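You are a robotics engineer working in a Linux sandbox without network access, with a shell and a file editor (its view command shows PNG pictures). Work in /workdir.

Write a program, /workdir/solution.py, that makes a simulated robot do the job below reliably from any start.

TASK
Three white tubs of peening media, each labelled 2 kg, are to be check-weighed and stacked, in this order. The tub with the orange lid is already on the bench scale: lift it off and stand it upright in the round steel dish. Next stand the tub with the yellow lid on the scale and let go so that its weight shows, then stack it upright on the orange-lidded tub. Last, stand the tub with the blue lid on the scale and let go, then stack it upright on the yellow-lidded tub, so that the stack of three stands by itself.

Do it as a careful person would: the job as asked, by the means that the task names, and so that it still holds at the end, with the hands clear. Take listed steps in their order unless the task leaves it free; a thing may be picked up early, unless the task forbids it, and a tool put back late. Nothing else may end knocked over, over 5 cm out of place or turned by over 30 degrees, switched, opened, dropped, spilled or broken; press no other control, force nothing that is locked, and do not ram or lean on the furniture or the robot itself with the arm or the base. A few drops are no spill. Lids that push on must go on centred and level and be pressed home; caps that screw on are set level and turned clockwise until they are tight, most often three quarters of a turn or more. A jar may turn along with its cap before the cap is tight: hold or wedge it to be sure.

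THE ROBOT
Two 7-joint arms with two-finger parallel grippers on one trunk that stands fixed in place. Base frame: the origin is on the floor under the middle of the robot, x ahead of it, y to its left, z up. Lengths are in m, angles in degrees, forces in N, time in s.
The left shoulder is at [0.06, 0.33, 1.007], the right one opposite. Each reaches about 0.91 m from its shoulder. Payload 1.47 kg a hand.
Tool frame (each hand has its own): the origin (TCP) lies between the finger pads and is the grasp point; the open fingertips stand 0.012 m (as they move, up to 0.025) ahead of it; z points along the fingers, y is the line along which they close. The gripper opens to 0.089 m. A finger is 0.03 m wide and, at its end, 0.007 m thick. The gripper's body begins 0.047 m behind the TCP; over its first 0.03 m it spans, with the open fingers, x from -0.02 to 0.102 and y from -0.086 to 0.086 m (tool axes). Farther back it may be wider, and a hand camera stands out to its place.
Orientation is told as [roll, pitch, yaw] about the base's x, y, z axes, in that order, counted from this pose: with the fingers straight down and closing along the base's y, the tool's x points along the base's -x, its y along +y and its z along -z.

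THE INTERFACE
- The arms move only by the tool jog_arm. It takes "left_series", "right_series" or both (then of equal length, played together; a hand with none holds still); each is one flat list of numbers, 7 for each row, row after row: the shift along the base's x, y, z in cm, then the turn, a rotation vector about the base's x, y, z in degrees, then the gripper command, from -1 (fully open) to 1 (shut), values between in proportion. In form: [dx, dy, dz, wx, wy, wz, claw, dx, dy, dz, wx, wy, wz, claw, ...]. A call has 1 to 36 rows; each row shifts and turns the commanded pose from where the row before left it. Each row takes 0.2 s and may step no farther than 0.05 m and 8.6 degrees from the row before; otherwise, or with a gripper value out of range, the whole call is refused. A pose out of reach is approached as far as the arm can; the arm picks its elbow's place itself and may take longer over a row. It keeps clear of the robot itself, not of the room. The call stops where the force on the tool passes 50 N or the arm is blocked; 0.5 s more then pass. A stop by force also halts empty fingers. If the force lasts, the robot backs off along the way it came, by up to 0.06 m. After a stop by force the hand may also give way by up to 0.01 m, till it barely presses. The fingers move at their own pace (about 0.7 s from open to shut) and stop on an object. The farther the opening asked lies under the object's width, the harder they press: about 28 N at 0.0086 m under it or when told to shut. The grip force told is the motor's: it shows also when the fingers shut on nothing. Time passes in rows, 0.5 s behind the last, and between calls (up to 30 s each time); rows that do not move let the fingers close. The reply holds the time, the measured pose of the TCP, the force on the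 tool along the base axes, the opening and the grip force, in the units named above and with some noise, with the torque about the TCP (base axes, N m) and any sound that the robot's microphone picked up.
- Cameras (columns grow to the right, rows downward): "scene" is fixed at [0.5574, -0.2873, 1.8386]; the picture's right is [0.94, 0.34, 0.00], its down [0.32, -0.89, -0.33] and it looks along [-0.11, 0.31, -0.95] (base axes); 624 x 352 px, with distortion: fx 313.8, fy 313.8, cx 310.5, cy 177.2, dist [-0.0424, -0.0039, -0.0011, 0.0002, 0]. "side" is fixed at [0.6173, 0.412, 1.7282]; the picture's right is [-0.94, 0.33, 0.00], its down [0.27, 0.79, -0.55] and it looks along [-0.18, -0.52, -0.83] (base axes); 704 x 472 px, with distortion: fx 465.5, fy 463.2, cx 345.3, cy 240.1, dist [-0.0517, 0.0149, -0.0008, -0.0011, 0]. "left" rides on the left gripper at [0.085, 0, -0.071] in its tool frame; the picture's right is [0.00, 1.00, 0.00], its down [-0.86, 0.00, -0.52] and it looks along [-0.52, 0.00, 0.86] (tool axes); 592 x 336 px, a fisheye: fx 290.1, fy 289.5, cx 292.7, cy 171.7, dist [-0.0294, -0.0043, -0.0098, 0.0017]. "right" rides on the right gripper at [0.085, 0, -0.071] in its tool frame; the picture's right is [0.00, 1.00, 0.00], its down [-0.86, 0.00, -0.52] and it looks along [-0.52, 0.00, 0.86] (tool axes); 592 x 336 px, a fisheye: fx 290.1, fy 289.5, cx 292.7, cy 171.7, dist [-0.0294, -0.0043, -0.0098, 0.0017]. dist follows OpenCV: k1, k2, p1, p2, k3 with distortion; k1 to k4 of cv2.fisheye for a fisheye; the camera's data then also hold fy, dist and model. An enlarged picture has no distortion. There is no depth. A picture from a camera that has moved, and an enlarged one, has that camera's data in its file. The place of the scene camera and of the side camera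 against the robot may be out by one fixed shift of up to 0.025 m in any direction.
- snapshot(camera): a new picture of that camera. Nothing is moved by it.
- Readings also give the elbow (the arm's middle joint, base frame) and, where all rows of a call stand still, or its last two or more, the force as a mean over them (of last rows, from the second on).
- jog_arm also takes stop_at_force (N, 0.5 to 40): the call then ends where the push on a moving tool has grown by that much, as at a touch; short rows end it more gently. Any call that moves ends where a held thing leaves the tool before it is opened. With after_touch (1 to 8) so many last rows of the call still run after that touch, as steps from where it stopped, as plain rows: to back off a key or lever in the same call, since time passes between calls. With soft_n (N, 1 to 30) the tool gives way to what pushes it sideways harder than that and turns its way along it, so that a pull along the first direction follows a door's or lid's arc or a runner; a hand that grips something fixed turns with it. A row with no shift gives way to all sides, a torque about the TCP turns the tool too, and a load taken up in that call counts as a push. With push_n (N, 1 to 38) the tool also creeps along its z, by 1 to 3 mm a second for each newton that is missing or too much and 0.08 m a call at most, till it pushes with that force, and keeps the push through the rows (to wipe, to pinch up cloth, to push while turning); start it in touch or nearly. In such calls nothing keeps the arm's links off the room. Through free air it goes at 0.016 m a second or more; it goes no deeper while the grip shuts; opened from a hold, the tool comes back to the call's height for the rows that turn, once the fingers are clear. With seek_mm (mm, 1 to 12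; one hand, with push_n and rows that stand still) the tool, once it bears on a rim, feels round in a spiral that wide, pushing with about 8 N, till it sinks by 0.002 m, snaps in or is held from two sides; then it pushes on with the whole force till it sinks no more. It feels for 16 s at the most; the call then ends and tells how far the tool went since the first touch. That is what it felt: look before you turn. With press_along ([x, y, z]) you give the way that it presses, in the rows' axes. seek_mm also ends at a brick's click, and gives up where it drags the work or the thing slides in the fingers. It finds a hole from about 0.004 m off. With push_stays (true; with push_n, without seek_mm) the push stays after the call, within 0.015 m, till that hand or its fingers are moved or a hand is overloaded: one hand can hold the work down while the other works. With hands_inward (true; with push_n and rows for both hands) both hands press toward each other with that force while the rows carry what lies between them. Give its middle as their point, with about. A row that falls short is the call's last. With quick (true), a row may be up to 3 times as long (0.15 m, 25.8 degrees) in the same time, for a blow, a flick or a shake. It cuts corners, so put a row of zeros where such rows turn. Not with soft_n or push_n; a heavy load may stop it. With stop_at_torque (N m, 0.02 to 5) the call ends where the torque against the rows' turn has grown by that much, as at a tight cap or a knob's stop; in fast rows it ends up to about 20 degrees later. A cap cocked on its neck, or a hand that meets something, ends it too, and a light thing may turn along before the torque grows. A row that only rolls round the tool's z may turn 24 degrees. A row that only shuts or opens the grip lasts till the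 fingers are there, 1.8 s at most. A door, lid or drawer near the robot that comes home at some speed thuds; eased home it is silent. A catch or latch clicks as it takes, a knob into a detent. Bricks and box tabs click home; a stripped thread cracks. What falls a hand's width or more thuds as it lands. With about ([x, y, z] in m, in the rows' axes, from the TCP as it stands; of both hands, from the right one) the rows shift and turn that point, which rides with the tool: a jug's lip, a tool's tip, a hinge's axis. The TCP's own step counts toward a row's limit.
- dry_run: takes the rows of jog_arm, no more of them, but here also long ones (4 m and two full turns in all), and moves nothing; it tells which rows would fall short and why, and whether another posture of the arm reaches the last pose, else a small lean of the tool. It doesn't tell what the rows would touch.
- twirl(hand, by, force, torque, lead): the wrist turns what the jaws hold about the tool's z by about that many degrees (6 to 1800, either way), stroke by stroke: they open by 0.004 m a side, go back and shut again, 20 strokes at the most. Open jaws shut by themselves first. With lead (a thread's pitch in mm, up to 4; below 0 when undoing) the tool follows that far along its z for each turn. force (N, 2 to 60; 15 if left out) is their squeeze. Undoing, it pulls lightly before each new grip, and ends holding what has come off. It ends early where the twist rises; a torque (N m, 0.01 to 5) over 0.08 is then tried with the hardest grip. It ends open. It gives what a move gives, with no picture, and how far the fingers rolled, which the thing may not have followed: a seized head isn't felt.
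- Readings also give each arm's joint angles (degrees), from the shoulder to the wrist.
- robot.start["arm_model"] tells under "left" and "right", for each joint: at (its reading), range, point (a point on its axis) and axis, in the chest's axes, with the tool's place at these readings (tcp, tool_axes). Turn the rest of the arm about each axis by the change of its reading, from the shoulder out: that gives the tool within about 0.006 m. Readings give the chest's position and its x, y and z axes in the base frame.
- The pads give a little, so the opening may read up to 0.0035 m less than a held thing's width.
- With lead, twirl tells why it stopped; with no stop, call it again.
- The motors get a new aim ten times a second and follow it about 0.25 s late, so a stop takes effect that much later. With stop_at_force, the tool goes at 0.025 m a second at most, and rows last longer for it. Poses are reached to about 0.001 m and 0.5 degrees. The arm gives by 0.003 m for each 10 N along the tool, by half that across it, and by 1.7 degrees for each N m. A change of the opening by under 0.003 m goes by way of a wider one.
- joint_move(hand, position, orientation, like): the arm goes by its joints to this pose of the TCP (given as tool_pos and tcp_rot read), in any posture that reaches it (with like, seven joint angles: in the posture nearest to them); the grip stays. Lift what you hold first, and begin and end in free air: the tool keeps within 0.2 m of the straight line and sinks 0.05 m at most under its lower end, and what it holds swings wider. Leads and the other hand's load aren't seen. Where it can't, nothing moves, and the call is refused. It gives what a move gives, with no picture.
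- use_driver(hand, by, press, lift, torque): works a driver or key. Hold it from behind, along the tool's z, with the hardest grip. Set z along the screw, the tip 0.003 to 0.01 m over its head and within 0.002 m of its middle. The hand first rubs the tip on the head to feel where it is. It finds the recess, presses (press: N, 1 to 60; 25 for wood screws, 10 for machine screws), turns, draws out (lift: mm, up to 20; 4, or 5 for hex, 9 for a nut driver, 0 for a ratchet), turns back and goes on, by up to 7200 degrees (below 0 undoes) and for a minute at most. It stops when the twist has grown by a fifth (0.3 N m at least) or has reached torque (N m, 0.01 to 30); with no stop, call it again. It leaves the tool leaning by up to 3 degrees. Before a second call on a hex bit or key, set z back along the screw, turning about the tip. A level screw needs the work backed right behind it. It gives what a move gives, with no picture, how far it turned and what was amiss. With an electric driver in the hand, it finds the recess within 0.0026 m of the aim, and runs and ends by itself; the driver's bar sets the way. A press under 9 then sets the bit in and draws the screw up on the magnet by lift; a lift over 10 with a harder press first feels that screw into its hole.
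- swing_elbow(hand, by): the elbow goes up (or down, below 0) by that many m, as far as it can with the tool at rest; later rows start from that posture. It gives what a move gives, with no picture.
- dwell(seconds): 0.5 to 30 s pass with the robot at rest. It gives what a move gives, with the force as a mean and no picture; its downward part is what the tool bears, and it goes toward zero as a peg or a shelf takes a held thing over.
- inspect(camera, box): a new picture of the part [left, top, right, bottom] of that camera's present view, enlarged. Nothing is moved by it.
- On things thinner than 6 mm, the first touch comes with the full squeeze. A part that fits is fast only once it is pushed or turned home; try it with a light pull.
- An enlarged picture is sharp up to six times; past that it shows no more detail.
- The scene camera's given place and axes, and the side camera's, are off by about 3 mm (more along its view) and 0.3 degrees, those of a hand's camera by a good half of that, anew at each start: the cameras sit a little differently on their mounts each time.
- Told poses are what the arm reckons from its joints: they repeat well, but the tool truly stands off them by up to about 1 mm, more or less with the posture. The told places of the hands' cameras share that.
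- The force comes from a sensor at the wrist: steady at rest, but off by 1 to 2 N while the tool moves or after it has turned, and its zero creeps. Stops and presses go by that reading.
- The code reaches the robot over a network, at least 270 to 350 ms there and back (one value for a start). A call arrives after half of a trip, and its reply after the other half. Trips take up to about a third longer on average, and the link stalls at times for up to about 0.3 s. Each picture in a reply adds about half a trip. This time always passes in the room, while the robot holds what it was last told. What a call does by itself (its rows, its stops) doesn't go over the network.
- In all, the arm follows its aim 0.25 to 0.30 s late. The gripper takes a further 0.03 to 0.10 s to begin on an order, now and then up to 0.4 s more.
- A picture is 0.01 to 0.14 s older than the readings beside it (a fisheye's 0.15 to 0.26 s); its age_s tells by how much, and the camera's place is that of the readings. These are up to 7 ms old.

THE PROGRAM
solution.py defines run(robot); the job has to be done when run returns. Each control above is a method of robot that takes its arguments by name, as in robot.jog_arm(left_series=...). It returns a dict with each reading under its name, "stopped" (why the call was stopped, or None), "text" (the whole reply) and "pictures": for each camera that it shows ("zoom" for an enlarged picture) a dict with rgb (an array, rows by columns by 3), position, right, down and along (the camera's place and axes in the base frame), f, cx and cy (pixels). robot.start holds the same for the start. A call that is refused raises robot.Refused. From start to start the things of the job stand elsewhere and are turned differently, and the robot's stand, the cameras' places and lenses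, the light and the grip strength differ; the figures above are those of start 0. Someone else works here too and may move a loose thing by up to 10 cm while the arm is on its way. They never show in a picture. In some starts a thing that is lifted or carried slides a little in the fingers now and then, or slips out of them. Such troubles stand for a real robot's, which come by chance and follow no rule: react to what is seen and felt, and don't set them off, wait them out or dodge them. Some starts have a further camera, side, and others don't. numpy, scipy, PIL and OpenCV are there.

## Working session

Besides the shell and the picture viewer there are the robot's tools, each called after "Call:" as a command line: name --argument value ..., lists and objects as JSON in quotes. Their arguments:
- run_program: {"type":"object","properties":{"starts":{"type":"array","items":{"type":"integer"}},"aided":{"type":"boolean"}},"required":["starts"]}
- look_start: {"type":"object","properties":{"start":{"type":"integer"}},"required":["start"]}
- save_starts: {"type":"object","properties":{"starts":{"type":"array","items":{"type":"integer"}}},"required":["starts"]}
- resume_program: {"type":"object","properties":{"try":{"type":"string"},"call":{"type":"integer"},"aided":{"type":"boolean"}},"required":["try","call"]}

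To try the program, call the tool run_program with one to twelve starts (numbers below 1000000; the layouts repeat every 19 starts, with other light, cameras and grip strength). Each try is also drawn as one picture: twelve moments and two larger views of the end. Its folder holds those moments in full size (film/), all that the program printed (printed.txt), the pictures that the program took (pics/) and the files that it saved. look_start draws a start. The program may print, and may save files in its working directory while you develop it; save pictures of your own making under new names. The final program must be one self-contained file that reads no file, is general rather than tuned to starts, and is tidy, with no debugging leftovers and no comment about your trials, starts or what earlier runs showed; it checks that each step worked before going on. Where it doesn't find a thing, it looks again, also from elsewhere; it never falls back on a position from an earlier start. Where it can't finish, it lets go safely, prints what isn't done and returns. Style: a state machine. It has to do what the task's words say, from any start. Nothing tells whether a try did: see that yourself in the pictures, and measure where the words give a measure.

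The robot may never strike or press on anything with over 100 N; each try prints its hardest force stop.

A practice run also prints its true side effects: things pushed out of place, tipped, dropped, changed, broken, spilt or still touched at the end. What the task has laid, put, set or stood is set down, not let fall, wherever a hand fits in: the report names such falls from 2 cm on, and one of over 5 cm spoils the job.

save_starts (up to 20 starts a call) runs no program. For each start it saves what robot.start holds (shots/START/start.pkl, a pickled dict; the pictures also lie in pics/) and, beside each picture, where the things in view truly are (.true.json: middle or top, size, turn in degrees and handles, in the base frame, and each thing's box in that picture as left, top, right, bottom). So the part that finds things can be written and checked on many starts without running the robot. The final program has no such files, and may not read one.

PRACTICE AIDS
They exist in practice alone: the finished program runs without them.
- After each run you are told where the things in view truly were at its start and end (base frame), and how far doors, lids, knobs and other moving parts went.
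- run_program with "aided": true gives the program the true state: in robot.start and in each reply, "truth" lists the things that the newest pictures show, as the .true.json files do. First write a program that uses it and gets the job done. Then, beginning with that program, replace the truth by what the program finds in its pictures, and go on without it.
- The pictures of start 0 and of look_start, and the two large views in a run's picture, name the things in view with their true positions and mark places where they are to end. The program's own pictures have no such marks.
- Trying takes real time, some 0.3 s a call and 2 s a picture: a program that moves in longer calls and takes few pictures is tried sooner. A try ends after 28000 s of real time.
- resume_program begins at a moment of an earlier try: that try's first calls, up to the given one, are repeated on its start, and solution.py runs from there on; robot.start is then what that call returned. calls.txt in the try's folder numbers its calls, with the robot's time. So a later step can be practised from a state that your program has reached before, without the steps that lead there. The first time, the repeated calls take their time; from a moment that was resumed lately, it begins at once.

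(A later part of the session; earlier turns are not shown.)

View /workdir/pics/m_scene0.png

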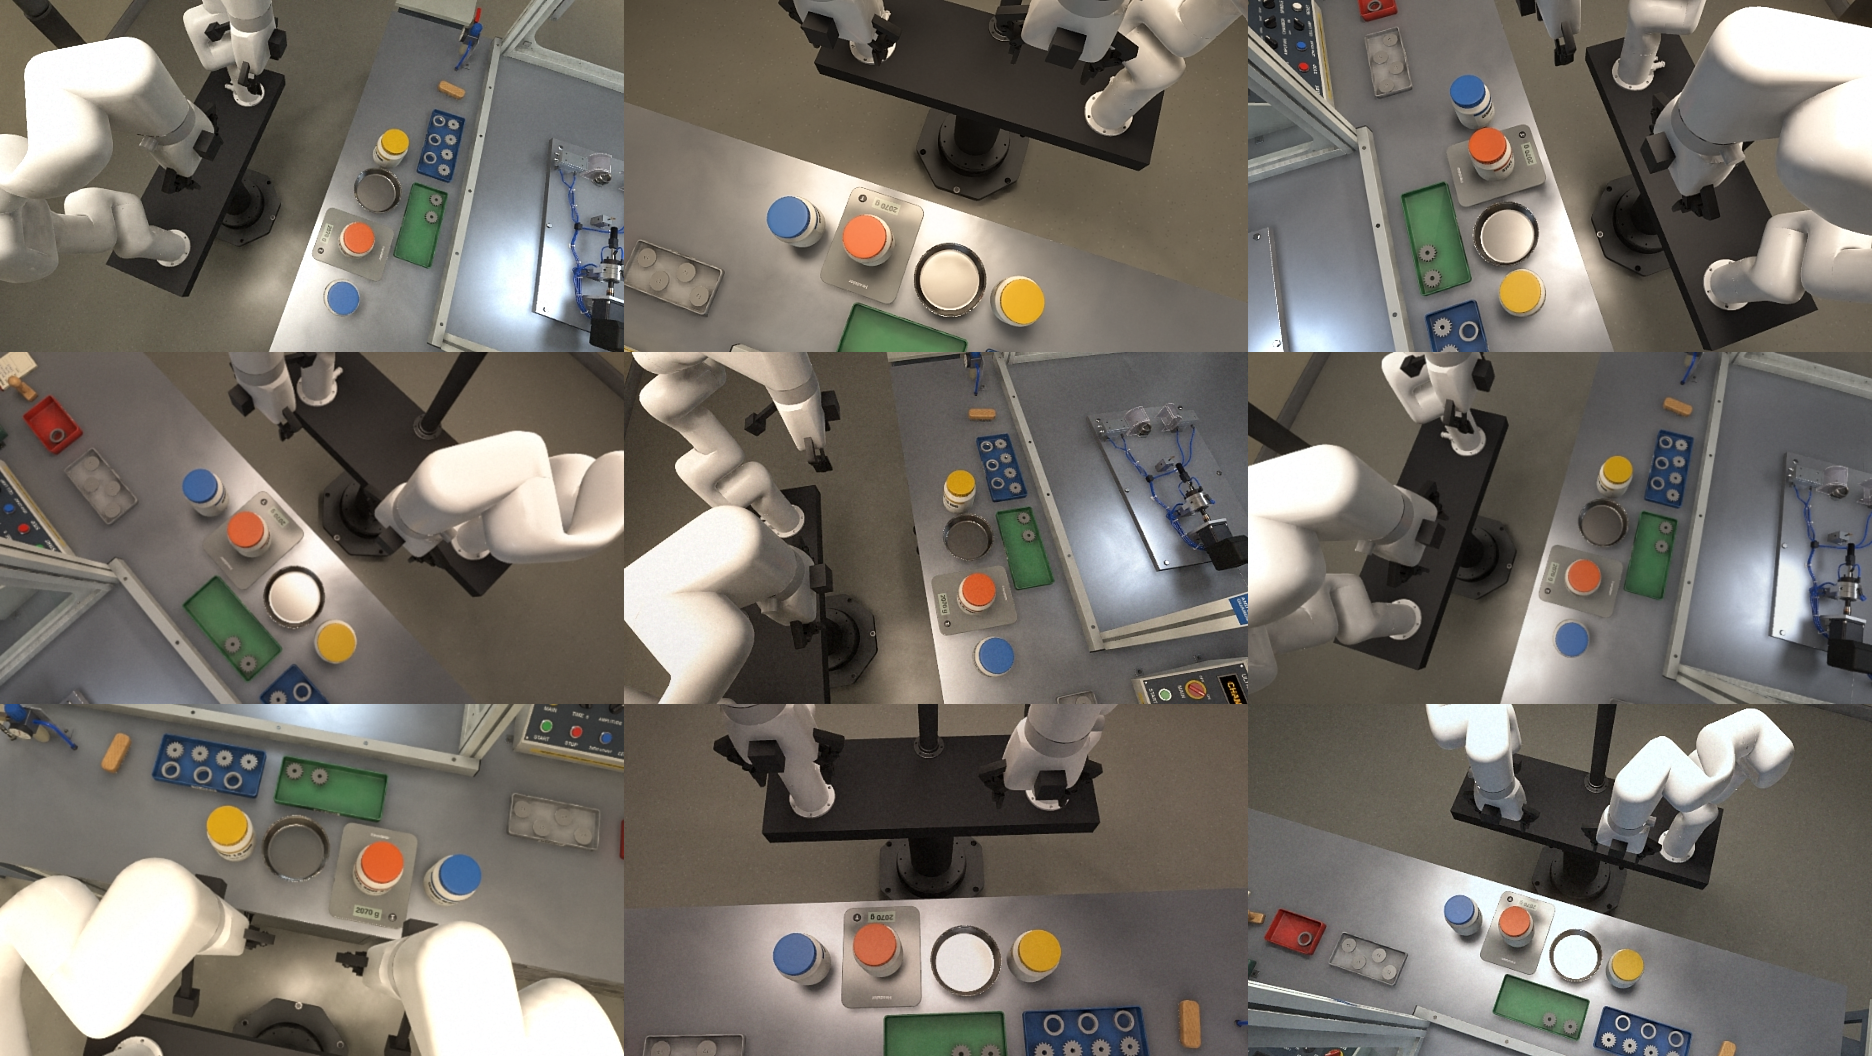

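View /workdir/pics/m_scene9.png

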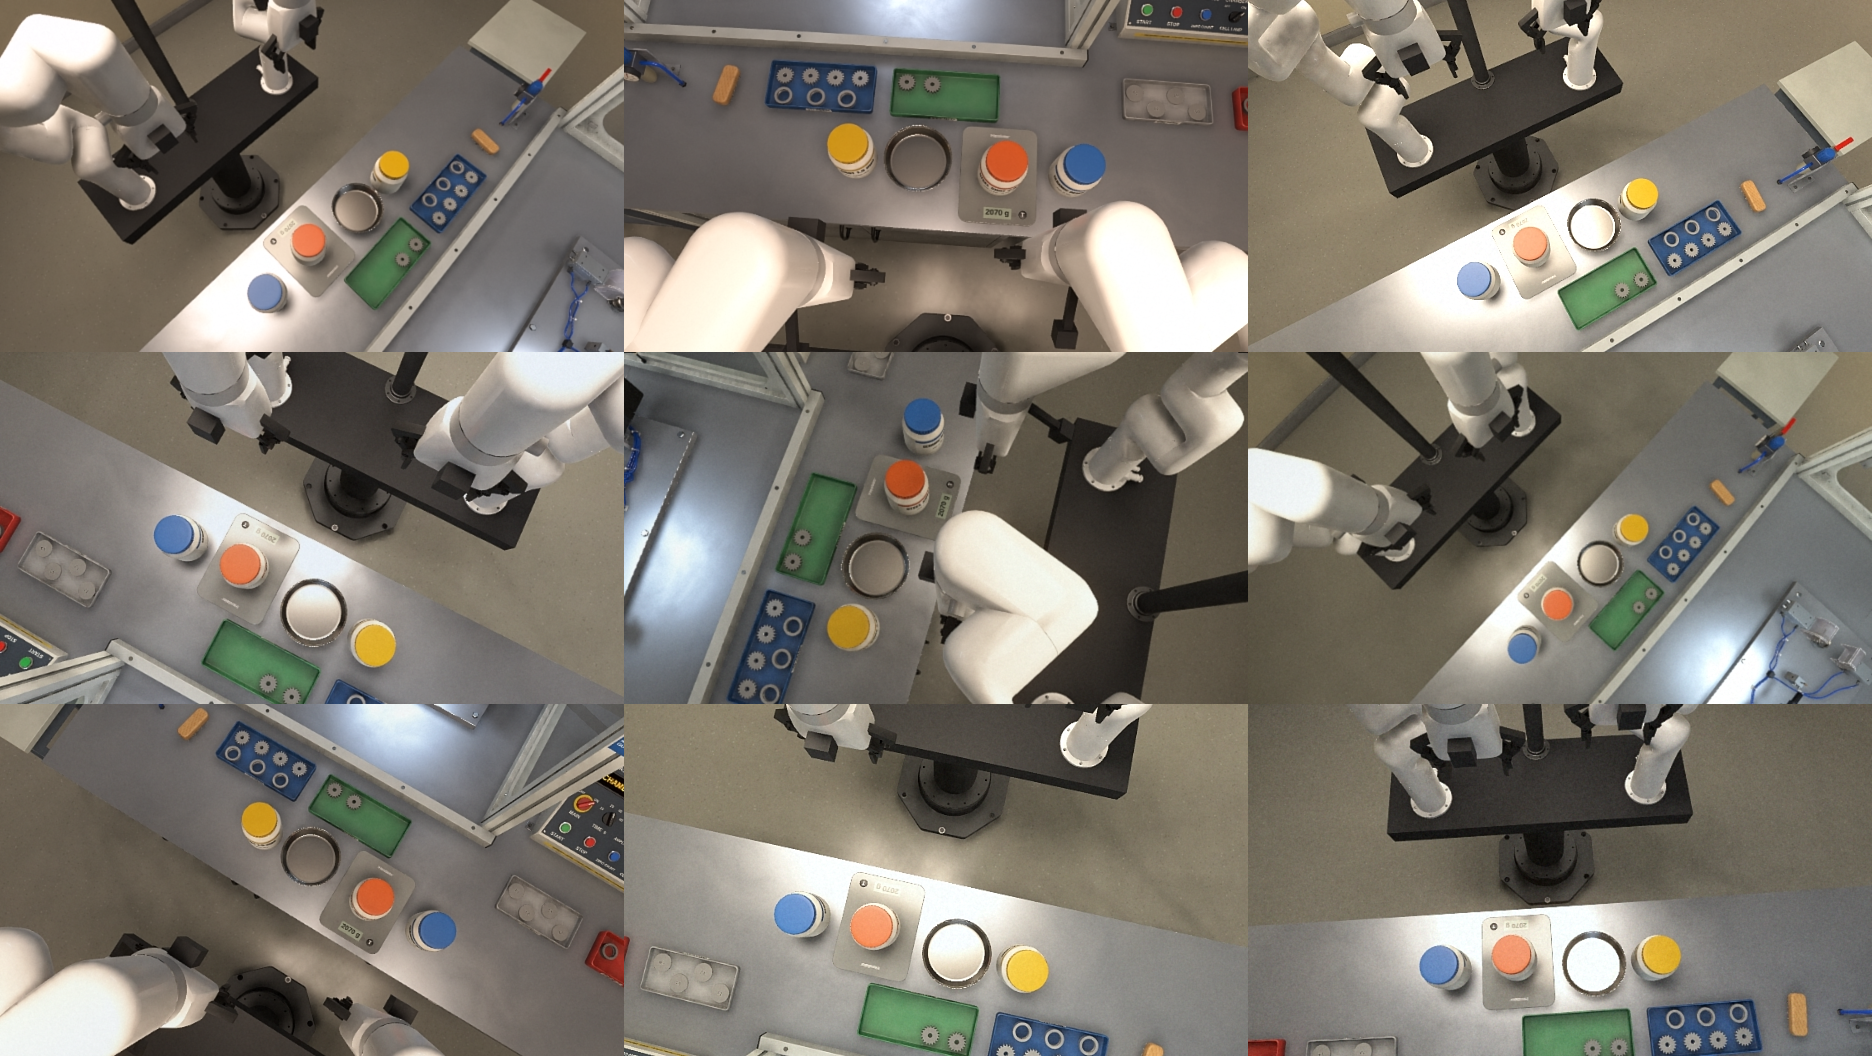

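```bash
cd /workdir; cat > solution.py <<'E'
import numpy as np
def run(robot):
    print(robot.start['text'])
    r=robot.inspect(camera='side',box=[190,160,330,290]); print({k:v for k,v in r['pictures']['zoom'].items() if k!='rgb'})
    r=robot.inspect(camera='right',box=[190,170,350,280])
    r=robot.inspect(camera='right',box=[340,180,470,270])
    r=robot.inspect(camera='side',box=[210,290,330,450])
    r=robot.inspect(camera='side',box=[420,60,620,220])
    r=robot.jog_arm(left_series=[0,0,0,0,0,0,1]*5)
    print(r['text']); print(list(r['pictures']), list(r))
    r=robot.dry_run(left_series=[30,0,-20,0,0,0,1])
    print(r['text']); print(list(r))
E
```

```text
(no output)
```

Call:
run_program --starts '[0]' --aided true

```text
start 0: the program ran to its end; ended at 5 s after 7 calls; force stops 0; side effects: none; picture: runs/002_start0/film.png
truly, at the start (base frame, m): coarse steel shot tub middle [0.63, -0.12, 0.928], turned -90.0 degrees; steel parts dish middle [0.65, 0.06, 0.871], turned -90.0 degrees; fine steel shot tub middle [0.65, 0.2, 0.91], turned -90.0 degrees; bench scale middle [0.63, -0.12, 0.859], turned -90.0 degrees; ceramic bead tub middle [0.64, -0.28, 0.91], turned -90.0 degrees
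truly, at the end (base frame, m): coarse steel shot tub middle [0.63, -0.12, 0.928], turned -90.0 degrees; steel parts dish middle [0.65, 0.06, 0.871], turned -90.0 degrees; fine steel shot tub middle [0.65, 0.2, 0.91], turned -90.0 degrees; bench scale middle [0.63, -0.12, 0.859], turned -90.0 degrees; ceramic bead tub middle [0.64, -0.28, 0.91], turned -90.0 degrees
clock: 0.0
left_tool_pos: [0.3051, 0.0972, 1.2708]
left_tcp_rot: [0.0, 0.1, 0.0]
left_contact_force: [0.0, 0.0, 0.0]
left_wrist_torque: [0.0, 0.0, 0.0]
left_finger_gap: 0.0889
left_gripper_force: 0.1
left_joint angles: [44.8, -13.4, -1.0, 78.7, -0.2, 114.7, -136.3]
left_elbow: [0.049, 0.3421, 1.3039]
right_tool_pos: [0.2877, -0.1417, 1.2933]
right_tcp_rot: [-0.1, 0.0, -0.1]
right_contact_force: [0.0, 0.0, 0.0]
right_wrist_torque: [0.0, 0.0, 0.0]
right_finger_gap: 0.0889
right_gripper_force: 0.1
right_joint angles: [44.7, -17.6, -3.2, 77.7, -1.2, 120.0, -139.0]
right_elbow: [0.035, -0.3591, 1.302]
chest position: [0.0, 0.0001, 1.0071]
chest axes: [[1.0, -0.0002, 0.0], [0.0002, 1.0, 0.0], [0.0, 0.0, 1.0]]
{'position': array([0.6173, 0.412 , 1.7282]), 'right': array([-0.9447,  0.3279,  0.    ]), 'down': array([ 0.2729,  0.7862, -0.5544]), 'along': array([-0.1818, -0.5238, -0.8322]), 'f': 1677.7, 'cx': 660.9, 'cy': 291.7, 'age_s': 0.072}
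clock: 4.6
left_tool_pos: [0.3051, 0.0973, 1.2708]
left_tcp_rot: [0.0, 0.1, 0.0]
left_contact_force: [-0.3, -0.1, 0.0]
left_mean force: [-0.17, -0.05, -0.1]
left_wrist_torque: [0.02, -0.04, 0.0]
left_finger_gap: 0.0
left_gripper_force: 22.3
left_joint angles: [44.8, -13.4, -1.0, 78.7, -0.2, 114.7, -136.3]
left_elbow: [0.0491, 0.3431, 1.3041]
right_tool_pos: [0.2877, -0.1417, 1.2933]
right_tcp_rot: [-0.1, 0.0, -0.1]
right_contact_force: [-0.1, 0.0, 0.0]
right_mean force: [-0.06, -0.05, -0.03]
right_wrist_torque: [0.0, -0.02, 0.0]
right_finger_gap: 0.0889
right_gripper_force: 0.1
right_joint angles: [44.7, -17.6, -3.2, 77.7, -1.2, 120.0, -138.9]
right_elbow: [0.035, -0.3591, 1.302]
left joints allow a turn about the tool's z of: [40.0, -320.0]
chest position: [0.0, 0.0001, 1.0071]
chest axes: [[1.0, 0.0, 0.0], [0.0, 1.0, 0.0], [0.0, 0.0, 1.0]]
[] ['stopped', 'text', 'clock', 'left_tool_pos', 'left_tcp_rot', 'left_contact_force', 'left_mean force', 'left_wrist_torque', 'left_finger_gap', 'left_gripper_force', 'left_joint angles', 'left_elbow', 'right_tool_pos', 'right_tcp_rot', 'right_contact_force', 'right_mean force', 'right_wrist_torque', 'right_finger_gap', 'right_gripper_force', 'right_joint angles', 'right_elbow', "left joints allow a turn about the tool's z of", 'chest position', 'chest axes', 'truth', 'pictures']
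every row is in reach
['stopped', 'text', 'every row is in reach', 'truth', 'pictures']
```

```bash
cd /workdir; ls -R runs/002_start0; cat runs/002_start0/calls.txt; python3 -c "
from PIL import Image
import glob
fs=sorted(glob.glob('runs/002_start0/pics/*zoom*.png'))
ims=[Image.open(f) for f in fs]; print([i.size for i in ims])
M=Image.new('RGB',(1800,1000));x=y=0
for im in ims:
    if x+im.size[0]>1800: x=0;y+=500
    M.paste(im,(x,y)); x+=im.size[0]
M.save('pics/z.png')"
```

```text
runs/002_start0:
calls.txt
film
film.png
pics
printed.txt
solution.py

runs/002_start0/film:
00_0s.png
01_0s.png
02_0s.png
03_0s.png
04_0s.png
05_0s.png
06_5s.png
07_5s.png
08_5s.png
09_5s.png
10_5s.png
11_5s.png

runs/002_start0/pics:
000_left.json
000_left.png
000_right.json
000_right.png
000_scene.json
000_scene.png
000_side.json
000_side.png
001_zoom.json
001_zoom.png
002_zoom.json
002_zoom.png
003_zoom.json
003_zoom.png
004_zoom.json
004_zoom.png
005_zoom.json
005_zoom.png
1 0.2 s inspect
2 0.7 s inspect
3 1.1 s inspect
4 1.6 s inspect
5 2.0 s inspect
6 4.6 s jog_arm
7 5.0 s dry_run
[(704, 474), (592, 592), (592, 592), (704, 474), (704, 474)]
```

View /workdir/pics/z.png

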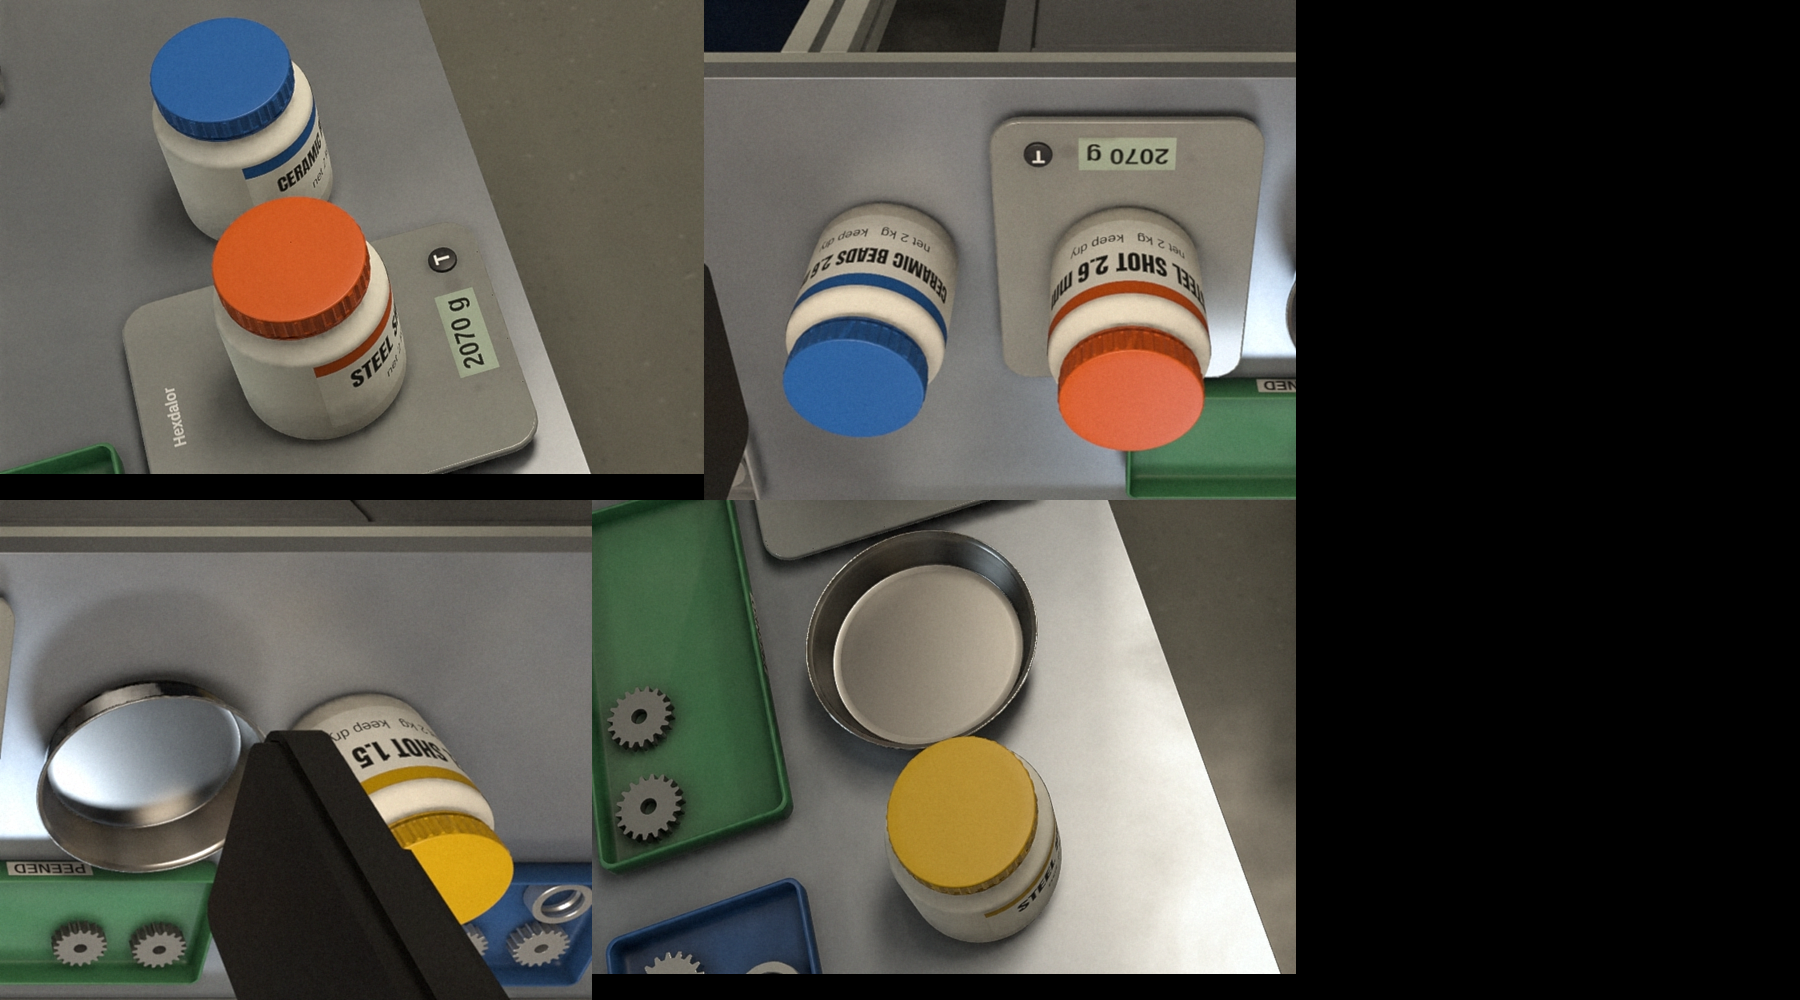

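```bash
cd /workdir; cat > lib.py <<'E'
import numpy as np, cv2
from scipy.spatial.transform import Rotation as Rot
R0=np.diag([-1.,1.,-1.])
def rpy2R(r): return Rot.from_euler('xyz',r,degrees=True).as_matrix()@R0
def R2rpy(R): return Rot.from_matrix(R@R0.T).as_euler('xyz',degrees=True)
def claw(gap): return float(np.clip(1-2*gap/0.089,-1,1))
def toolR(az,tilt,cam):
    """hand lies toward azimuth az (deg) from TCP, tilt from vertical; cam=+1 camera out/below, -1 camera in/above"""
    a,t=np.radians(az),np.radians(tilt)
    o=np.array([np.cos(a),np.sin(a),0]); up=np.array([0,0,1.])
    z=-(o*np.sin(t)+up*np.cos(t)); x=cam*(o*np.cos(t)-up*np.sin(t))
    return np.column_stack([x,np.cross(z,x),z])
class Bot:
    def __init__(s,robot):
        s.r=robot; s.last=robot.start; s.g={'left':-1,'right':-1}; s.cmd={}; s.sync()
    def pose(s,h): return np.array(s.last[h+'_tool_pos']),rpy2R(s.last[h+'_tcp_rot'])
    def sync(s):
        for h in ('left','right'): s.cmd[h]=s.pose(h)
    def go(s,left=None,right=None,step=0.03,turn=7,hold=0,n=None,**kw):
        T={h:v for h,v in (('left',left),('right',right)) if v is not None}
        d={}
        N=1
        for h,(p,R,*g) in T.items():
            p0,Rr=s.cmd[h]
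            if p is None: p=p0
            if R is None: R=Rr
            if g: s.g[h]=g[0]
            dp=np.array(p)-p0; w=Rot.from_matrix(R@Rr.T).as_rotvec(degrees=True)
            d[h]=(dp,w); N=max(N,int(np.ceil(np.linalg.norm(dp)/step)),int(np.ceil(np.linalg.norm(w)/turn)))
            s.cmd[h]=(np.array(p,float),R)
        if n: N=max(N,n)
        rows={h:[[*(dp*100/N),*(w/N),s.g[h]]]*N+[[0]*6+[s.g[h]]]*hold for h,(dp,w) in d.items()}
        for i in range(0,N+hold,36):
            s.last=s.r.jog_arm(**{h+'_series':[float(x) for r in v[i:i+36] for x in r] for h,v in rows.items()},**kw)
            if s.last['stopped']:
                print('STOPPED',s.last['stopped']); s.sync(); break
        return s.last
    def jm(s,h,p,R,like=None):
        kw={} if like is None else {'like':[float(x) for x in like]}
        s.last=s.r.joint_move(hand=h,position=[float(x) for x in p],orientation=[float(x) for x in R2rpy(R)],**kw); s.cmd[h]=(np.array(p,float),R); return s.last
    def show(s,tag=''):
        L=s.last
        for h in ('left','right'):
            p,R=s.pose(h); e=(p-s.cmd[h][0])*1000; w=Rot.from_matrix(R@s.cmd[h][1].T).as_rotvec(degrees=True)
            print(tag,h[0],L['clock'],p,'err',e.round(1),w.round(1),'F',L.get(h+'_mean force',L[h+'_contact_force']),'T',L[h+'_wrist_torque'],'gap',L[h+'_finger_gap'],L[h+'_gripper_force'],'q',[round(x) for x in L[h+'_joint angles']])
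        ex=[l for l in L['text'].split('\n') if not l.startswith(('left','right','clock','chest'))]
        if ex: print('   ',ex)
E
cat > mk.sh <<'E'
#!/bin/bash
cat lib.py $1 > solution.py
E
chmod +x mk.sh
cat > mos.py <<'E'
import sys,glob
from PIL import Image
out=sys.argv[1]; cols=int(sys.argv[2]); fs=sys.argv[3:]
ims=[Image.open(f).convert('RGB') for f in fs]
W=max(i.size[0] for i in ims);H=max(i.size[1] for i in ims)
M=Image.new('RGB',(W*cols,H*((len(ims)+cols-1)//cols)))
for i,im in enumerate(ims): M.paste(im,((i%cols)*W,(i//cols)*H))
if M.size[0]>1800: M=M.resize((1800,M.size[1]*1800//M.size[0]),Image.LANCZOS)
M.save(out)
E
cat > e1.py <<'E'
def run(robot):
    b=Bot(robot)
    # right hand: camera looks along +y at the left hand
    Rr=toolR(-90,121,-1)
    print(robot.dry_run(right_series=[10,-5,0,90,0,0,-1])['text'])
    b.go(left=([0.42,0.2,1.22],rpy2R([0,0,0])),right=([0.42,-0.2,1.22],rpy2R([0,0,-60])))
    b.show('a')
    b.go(right=([0.42,-0.12,1.22],toolR(-90,60,-1)))
    b.go(right=([0.42,-0.08,1.20],toolR(-90,115,-1)))
    b.show('b')
    robot.inspect(camera='right',box=[170,0,420,280])
    robot.snapshot(camera='right')
    b.go(left=(None,rpy2R([0,0,90]),claw(0.08)))
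    b.show('c')
    robot.inspect(camera='right',box=[170,0,420,280])
    b.go(left=(None,rpy2R([0,0,180]),1))
    robot.inspect(camera='right',box=[170,0,420,280])
    b.go(left=(None,rpy2R([0,0,270]),-1))
    b.show('d')
    robot.inspect(camera='right',box=[170,0,420,280])
    robot.snapshot(camera='side')
E
./mk.sh e1.py
```

```text
(no output)
```

Call:
run_program --starts '[0]' --aided true

```text
start 0: the program ran to its end; ended at 22 s after 13 calls; force stops 0; side effects: none; picture: runs/003_start0/film.png
truly, at the start (base frame, m): coarse steel shot tub middle [0.63, -0.12, 0.928], turned -90.0 degrees; steel parts dish middle [0.65, 0.06, 0.871], turned -90.0 degrees; fine steel shot tub middle [0.65, 0.2, 0.91], turned -90.0 degrees; bench scale middle [0.63, -0.12, 0.859], turned -90.0 degrees; ceramic bead tub middle [0.64, -0.28, 0.91], turned -90.0 degrees
truly, at the end (base frame, m): coarse steel shot tub middle [0.63, -0.12, 0.928], turned -90.0 degrees; steel parts dish middle [0.65, 0.06, 0.871], turned -90.0 degrees; fine steel shot tub middle [0.65, 0.2, 0.91], turned -90.0 degrees; bench scale middle [0.63, -0.12, 0.859], turned -90.0 degrees; ceramic bead tub middle [0.64, -0.28, 0.91], turned -90.0 degrees; bench scale tare button middle [0.544, -0.175, 0.869], slid to -0.0 (shut 0.0, open 0.002)
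truly, parts that move: bench scale tare button slides from 0 (shut) to 2 (open) mm: -0 at the start, -0 to -0 on the way, -0 at the end
every row is in reach
a l 2.8 [0.4204 0.2001 1.2197] err [ 0.4  0.1 -0.3] [-0.1  0.2  0. ] F [-0.3, -0.3, 0.0] T [0.05, -0.03, -0.01] gap 0.0889 0.0 q [38, -11, -15, 86, -3, 105, -158]
a r 2.8 [ 0.42   -0.2008  1.2203] err [ 0.  -0.8  0.3] [ 0.  -0.1 -0.1] F [-0.7, 0.5, -1.5] T [-0.08, -0.11, 0.0] gap 0.0889 0.0 q [31, -11, -9, 86, -2, 105, -98]
b l 8.1 [0.4202 0.2    1.2205] err [0.2 0.  0.5] [-0.1  0.   0. ] F [-0.1, -0.2, 0.2] T [0.03, -0.02, -0.01] gap 0.0889 0.1 q [38, -11, -14, 86, -3, 105, -157]
b r 8.1 [ 0.4205 -0.0805  1.1998] err [ 0.5 -0.5 -0.2] [-0.2  0.1 -0.4] F [1.0, -1.1, -1.8] T [0.16, -0.06, 0.14] gap 0.0889 0.1 q [39, -15, -35, 142, 106, 97, -131]
c l 12.5 [0.4205 0.1999 1.2203] err [ 0.5 -0.1  0.3] [ 0.1  0.1 -0.1] F [0.1, -2.3, 4.9] T [0.33, 0.03, -0.01] gap 0.0802 0.1 q [28, -11, -7, 86, -1, 105, -69]
c r 12.5 [ 0.42   -0.08    1.1996] err [ 0.   0.  -0.4] [-0.2  0.1 -0.2] F [1.2, -1.2, -1.4] T [0.1, -0.07, 0.16] gap 0.0889 0.0 q [39, -15, -35, 142, 106, 97, -131]
d l 20.4 [0.4204 0.2001 1.2203] err [0.4 0.1 0.3] [0.2 0.1 0. ] F [0.1, -2.1, 4.3] T [0.3, 0.02, -0.02] gap 0.0889 0.0 q [10, -11, 8, 86, 1, 105, 108]
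d r 20.4 [ 0.42   -0.08    1.1996] err [ 0.   0.  -0.4] [-0.2  0.1 -0.2] F [0.9, -1.2, -1.4] T [0.11, -0.05, 0.13] gap 0.0889 0.1 q [39, -15, -35, 142, 106, 97, -131]
```

```bash
cd /workdir; ls runs/003_start0/pics; python3 mos.py pics/z.png 3 runs/003_start0/pics/*zoom.png $(ls runs/003_start0/pics/*side.png | tail -1) $(ls runs/003_start0/pics/*right.png | tail -1); cat runs/003_start0/pics/*zoom.json
```

```text
000_left.json
000_left.png
000_right.json
000_right.png
000_scene.json
000_scene.png
000_side.json
000_side.png
006_zoom.json
006_zoom.png
007_right.json
007_right.png
010_zoom.json
010_zoom.png
012_zoom.json
012_zoom.png
015_zoom.json
015_zoom.png
016_side.json
016_side.png
{"position": [0.421, -0.1799, 1.2477], "right": [1.0, -0.0039, -0.0], "down": [-0.0005, -0.1104, -0.9939], "along": [0.0039, 0.9939, -0.1104], "f": 501.3, "cx": 289.7, "cy": 377.3, "age_s": 0.235}{"position": [0.421, -0.1798, 1.2478], "right": [1.0, -0.0032, 0.0002], "down": [-0.0002, -0.1108, -0.9938], "along": [0.0032, 0.9938, -0.1108], "f": 501.3, "cx": 289.7, "cy": 377.3, "age_s": 0.243}{"position": [0.421, -0.1798, 1.2478], "right": [1.0, -0.0032, 0.0002], "down": [-0.0002, -0.1108, -0.9938], "along": [0.0032, 0.9938, -0.1108], "f": 501.3, "cx": 289.7, "cy": 377.3, "age_s": 0.218}{"position": [0.421, -0.1799, 1.2478], "right": [1.0, -0.0032, 0.0002], "down": [-0.0003, -0.1108, -0.9938], "along": [0.0032, 0.9938, -0.1108], "f": 501.3, "cx": 289.7, "cy": 377.3, "age_s": 0.23}
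```

View /workdir/pics/z.png

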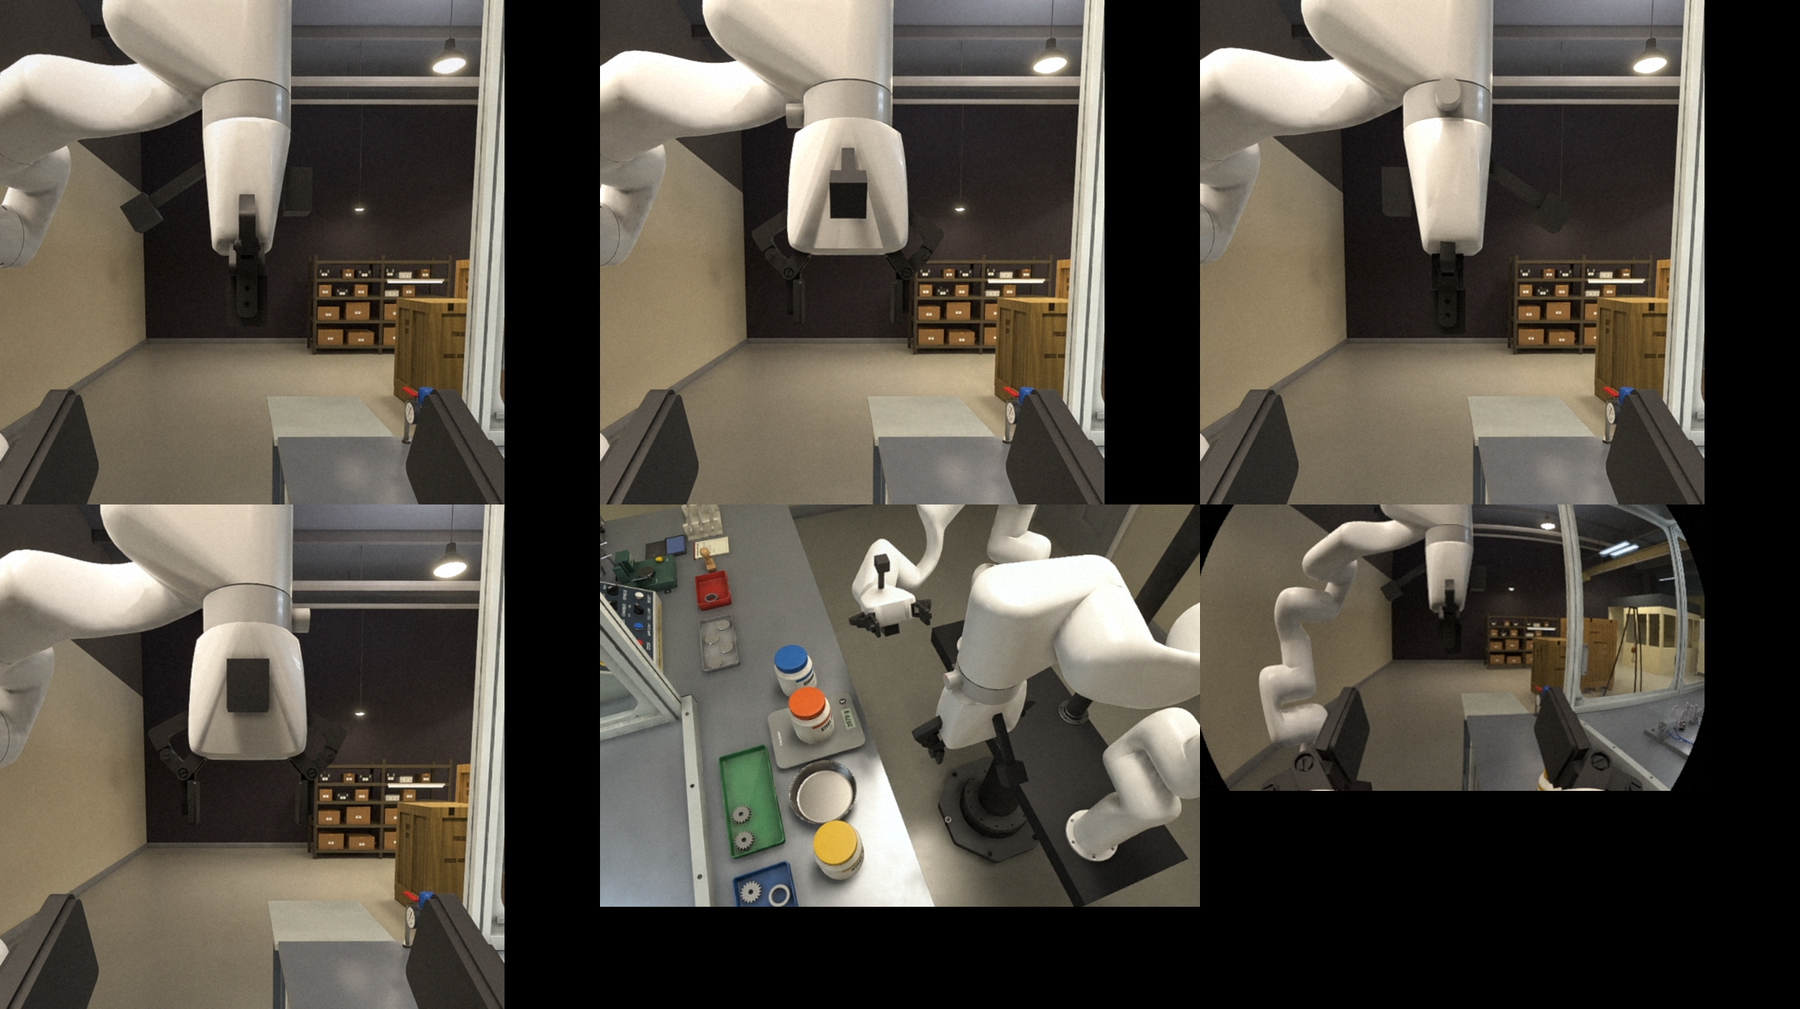

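```bash
cd /workdir; cat > t2.py <<'E'
import cv2,json,numpy as np
out=[]
for n in ('006','010'):
    im=cv2.imread(f'runs/003_start0/pics/{n}_zoom.png'); c=json.load(open(f'runs/003_start0/pics/{n}_zoom.json'))
    X,Z=np.meshgrid(np.arange(-0.16,0.10,0.0003),np.arange(0.26,-0.03,-0.0003))
    P=np.stack([X+0.4203,np.full_like(X,0.2),Z+1.2204],-1)-c['position']
    u=c['f']*(P@c['right'])/(P@c['along'])+c['cx'];v=c['f']*(P@c['down'])/(P@c['along'])+c['cy']
    o=cv2.remap(im,u.astype('f4'),v.astype('f4'),cv2.INTER_CUBIC); o=(255*(o/255.)**0.5).astype('u1')
    for x in range(-16,10,2):
        k=int((x/100+0.16)/0.0003); cv2.line(o,(k,0),(k,999),(0,255,0),1); cv2.putText(o,str(x),(k,12),0,0.45,(0,0,255))
    for z in range(-2,26,2):
        k=int((0.26-z/100)/0.0003); cv2.line(o,(0,k),(999,k),(0,255,0),1); cv2.putText(o,str(z),(0,k),0,0.45,(0,0,255))
    out.append(o)
cv2.imwrite('pics/z.png',np.hstack(out))
E
python3 t2.py
```

```text
(no output)
```

View /workdir/pics/z.png

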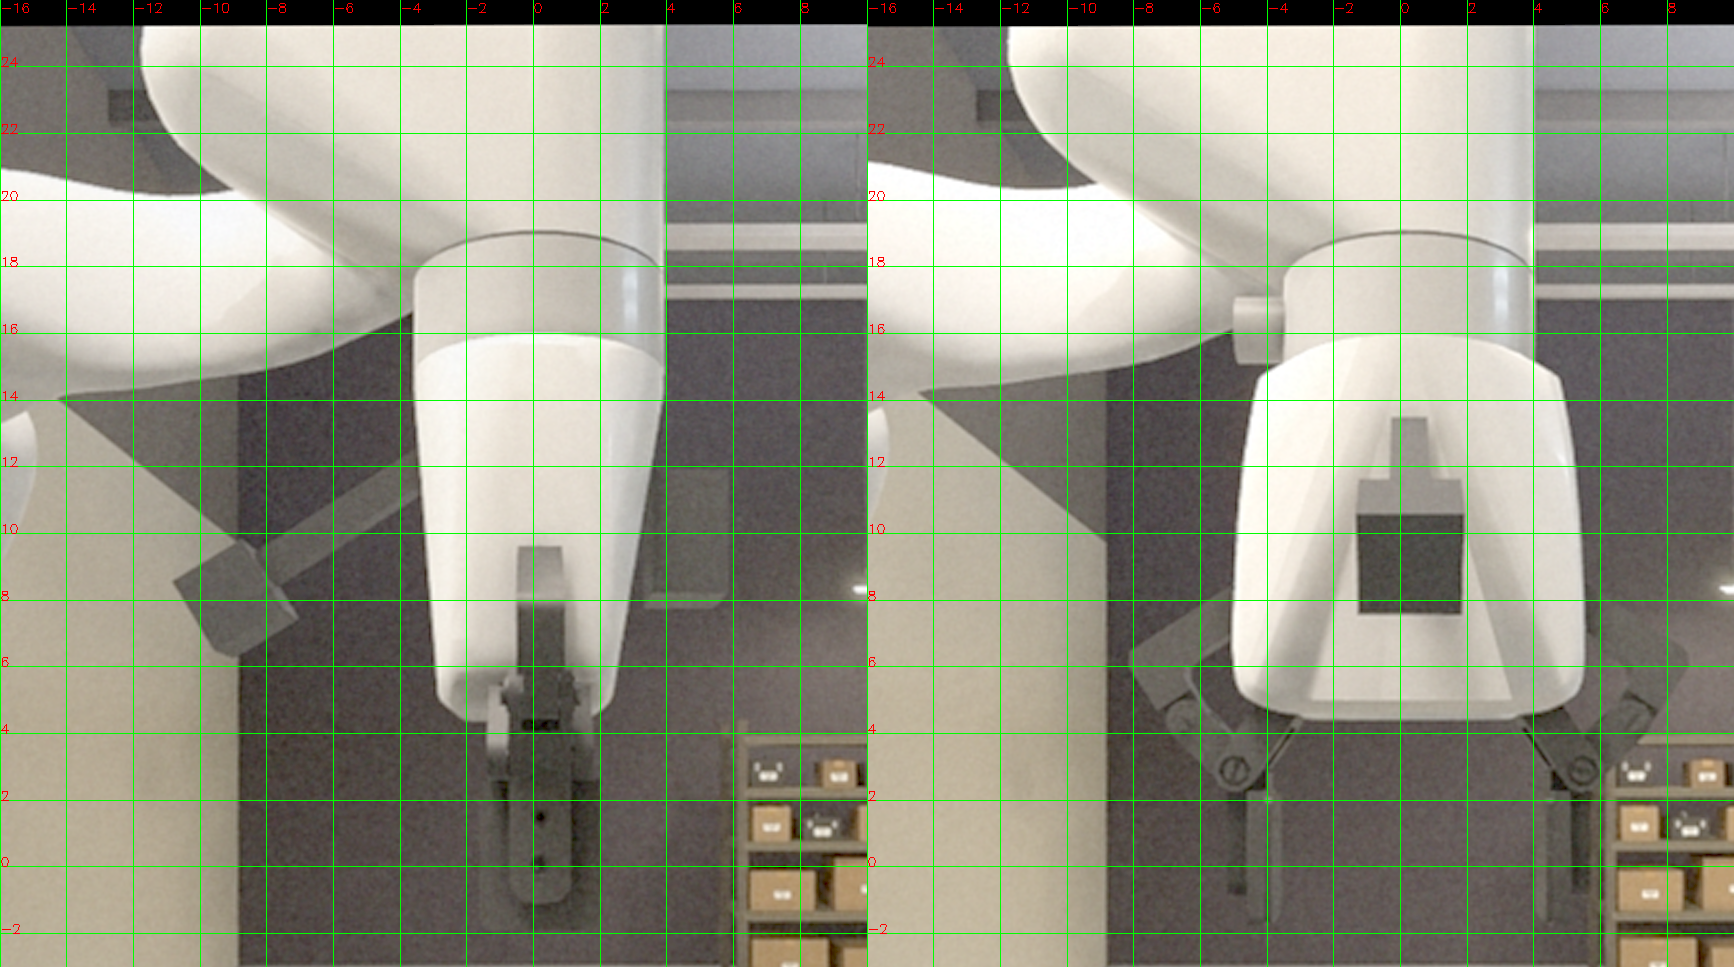

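```bash
cd /workdir; cat > e2.py <<'E'
def truth(r,name):
    for t in r.get('truth',[]):
        if t['name']==name: return t
def form(c,az,th,off):
    R=toolR(az,th,-1); o=np.array([np.cos(np.radians(az)),np.sin(np.radians(az)),0])
    return np.array(c)+o*off,R
def run(robot):
    b=Bot(robot)
    print(type(robot.start['truth']), robot.start['truth'] if isinstance(robot.start['truth'],dict) else robot.start['truth'][0])
    c=np.array([0.53,-0.12,0.979]); up=np.array([0,0,0.12])
    b.go(left=([0.42,0.15,1.2],rpy2R([0,0,45])),right=([0.42,-0.25,1.2],rpy2R([0,0,-45])))
    b.go(left=form(c+up,90,55,0.1),right=form(c+up,-90,50,0.1),hold=3); b.show('pre')
    for off in (0.05,0.04,0.035,0.03,0.027,0.024):
        d=off-np.linalg.norm((b.cmd['left'][0]-c)[:2])
        print(off,robot.dry_run(left_series=[0,d*100,0,0,0,0,-1],right_series=[0,-d*100,0,0,0,0,-1])['text'])
        b.go(left=form(c+up,90,55,off),right=form(c+up,-90,50,off),step=0.01,hold=3); b.show(str(off))
    robot.snapshot(camera='left'); robot.snapshot(camera='side')
E
./mk.sh e2.py
```

```text
(no output)
```

Call:
run_program --starts '[2]' --aided true

```text
start 2: the program ran to its end; ended at 20 s after 16 calls; force stops 0; side effects: none; picture: runs/004_start2/film.png
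truly, at the start (base frame, m): coarse steel shot tub middle [0.53, -0.12, 0.928], turned -90.0 degrees; steel parts dish middle [0.55, 0.06, 0.871], turned -90.0 degrees; fine steel shot tub middle [0.55, 0.2, 0.91], turned -90.0 degrees; bench scale middle [0.53, -0.12, 0.859], turned -90.0 degrees; ceramic bead tub middle [0.54, -0.28, 0.91], turned -90.0 degrees; bench scale tare button middle [0.444, -0.175, 0.869], slid to -0.0 (shut 0.0, open 0.002)
truly, at the end (base frame, m): coarse steel shot tub middle [0.53, -0.12, 0.928], turned -90.0 degrees; steel parts dish middle [0.55, 0.06, 0.871], turned -90.0 degrees; fine steel shot tub middle [0.55, 0.2, 0.91], turned -90.0 degrees; bench scale middle [0.53, -0.12, 0.859], turned -90.0 degrees; ceramic bead tub middle [0.54, -0.28, 0.91], turned -90.0 degrees; bench scale tare button middle [0.444, -0.175, 0.869], slid to -0.0 (shut 0.0, open 0.002); finished parts tray middle [0.713, 0.01, 0.861], turned -90.0 degrees; matt gear middle [0.738, 0.042, 0.859], turned -59.0 degrees; matt gear middle [0.74, 0.102, 0.859], turned -90.0 degrees; bearing ring middle [0.688, 0.237, 0.86], turned -72.0 degrees; test disc middle [0.753, -0.436, 0.856], turned -105.0 degrees; bright gear middle [0.742, 0.212, 0.859], turned -21.0 degrees
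truly, parts that move: bench scale tare button slides from 0 (shut) to 2 (open) mm: -0 at the start, -0 to -0 on the way, -0 at the end
302 -0.0197  1.0991] err [0.2 0.3 0.1] [ 0.1  0.1 -0.3] F [-0.08, 0.76, -0.69] T [-0.17, -0.04, 0.05] gap 0.0889 0.0 q [28, 5, -7, 106, 61, 62, -96]
pre r 5.7 [ 0.5297 -0.2205  1.0987] err [-0.3 -0.5 -0.3] [-0.2 -0.   0.1] F [0.88, 0.39, 0.4] T [-0.1, 0.04, 0.06] gap 0.0889 0.1 q [43, 0, -52, 106, 49, 86, -108]
0.05 every row is in reach
0.05 l 8.7 [ 0.53   -0.0699  1.0986] err [ 0.   0.1 -0.4] [ 0.1  0.1 -0.3] F [-0.32, 0.69, -0.83] T [-0.17, -0.06, 0.07] gap 0.0889 0.2 q [31, 8, -4, 102, 61, 58, -93]
0.05 r 8.7 [ 0.5293 -0.1708  1.0995] err [-0.7 -0.8  0.5] [-0.2 -0.   0.1] F [0.48, 0.2, 0.17] T [-0.04, 0.02, 0.03] gap 0.0889 0.0 q [46, -2, -48, 108, 50, 80, -104]
0.04 every row is in reach
0.04 l 10.7 [ 0.5299 -0.0797  1.0989] err [-0.1  0.3 -0.1] [ 0.1  0.1 -0.3] F [-0.34, 0.88, -1.0] T [-0.22, -0.06, 0.06] gap 0.0889 0.0 q [32, 9, -4, 101, 61, 57, -92]
0.04 r 10.7 [ 0.5297 -0.1602  1.0992] err [-0.3 -0.2  0.2] [-0.2 -0.   0.1] F [0.53, 0.6, 0.25] T [-0.11, 0.07, 0.09] gap 0.0889 0.0 q [46, -2, -47, 109, 50, 79, -104]
0.035 every row is in reach
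0.035 l 12.8 [ 0.5301 -0.0845  1.0988] err [ 0.1  0.5 -0.2] [ 0.1  0.1 -0.3] F [-0.15, 0.75, -0.74] T [-0.18, -0.04, 0.02] gap 0.0889 0.1 q [32, 10, -4, 100, 61, 56, -92]
0.035 r 12.8 [ 0.5294 -0.1555  1.0993] err [-0.6 -0.5  0.3] [-0.2 -0.   0.1] F [0.5, 0.43, 0.23] T [-0.13, 0.03, 0.05] gap 0.0889 0.1 q [47, -2, -46, 109, 50, 78, -103]
0.03 every row is in reach
0.03 l 14.8 [ 0.53   -0.09    1.0991] err [0.  0.  0.1] [ 0.1  0.1 -0.3] F [-0.21, 0.8, -0.77] T [-0.16, -0.04, 0.04] gap 0.0889 0.1 q [32, 10, -4, 100, 61, 56, -92]
0.03 r 14.8 [ 0.5296 -0.1505  1.0995] err [-0.4 -0.5  0.5] [-0.2 -0.   0.1] F [0.66, 0.49, 0.23] T [-0.1, 0.05, 0.06] gap 0.0889 0.0 q [47, -2, -46, 109, 50, 78, -103]
0.027 every row is in reach
0.027 l 16.9 [ 0.5301 -0.0931  1.099 ] err [ 0.1 -0.1  0. ] [ 0.1  0.1 -0.3] F [-0.26, 0.94, -0.72] T [-0.14, -0.04, 0.05] gap 0.0889 0.1 q [32, 10, -3, 99, 61, 56, -91]
0.027 r 16.9 [ 0.5297 -0.1474  1.0992] err [-0.3 -0.4  0.2] [-0.2 -0.   0.1] F [0.33, 0.23, 0.44] T [-0.08, 0.04, 0.05] gap 0.0889 0.1 q [47, -2, -46, 109, 50, 78, -102]
0.024 every row is in reach
0.024 l 19.0 [ 0.5305 -0.0954  1.099 ] err [0.5 0.6 0. ] [ 0.1  0.1 -0.3] F [-0.23, 0.74, -0.85] T [-0.19, -0.02, 0.03] gap 0.0889 0.0 q [32, 11, -3, 99, 61, 56, -91]
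0.024 r 19.0 [ 0.5297 -0.1441  1.0993] err [-0.3 -0.1  0.3] [-0.2 -0.   0.1] F [0.53, 0.18, 0.17] T [-0.05, 0.03, 0.06] gap 0.0889 0.0 q [47, -2, -45, 109, 50, 77, -102]
```

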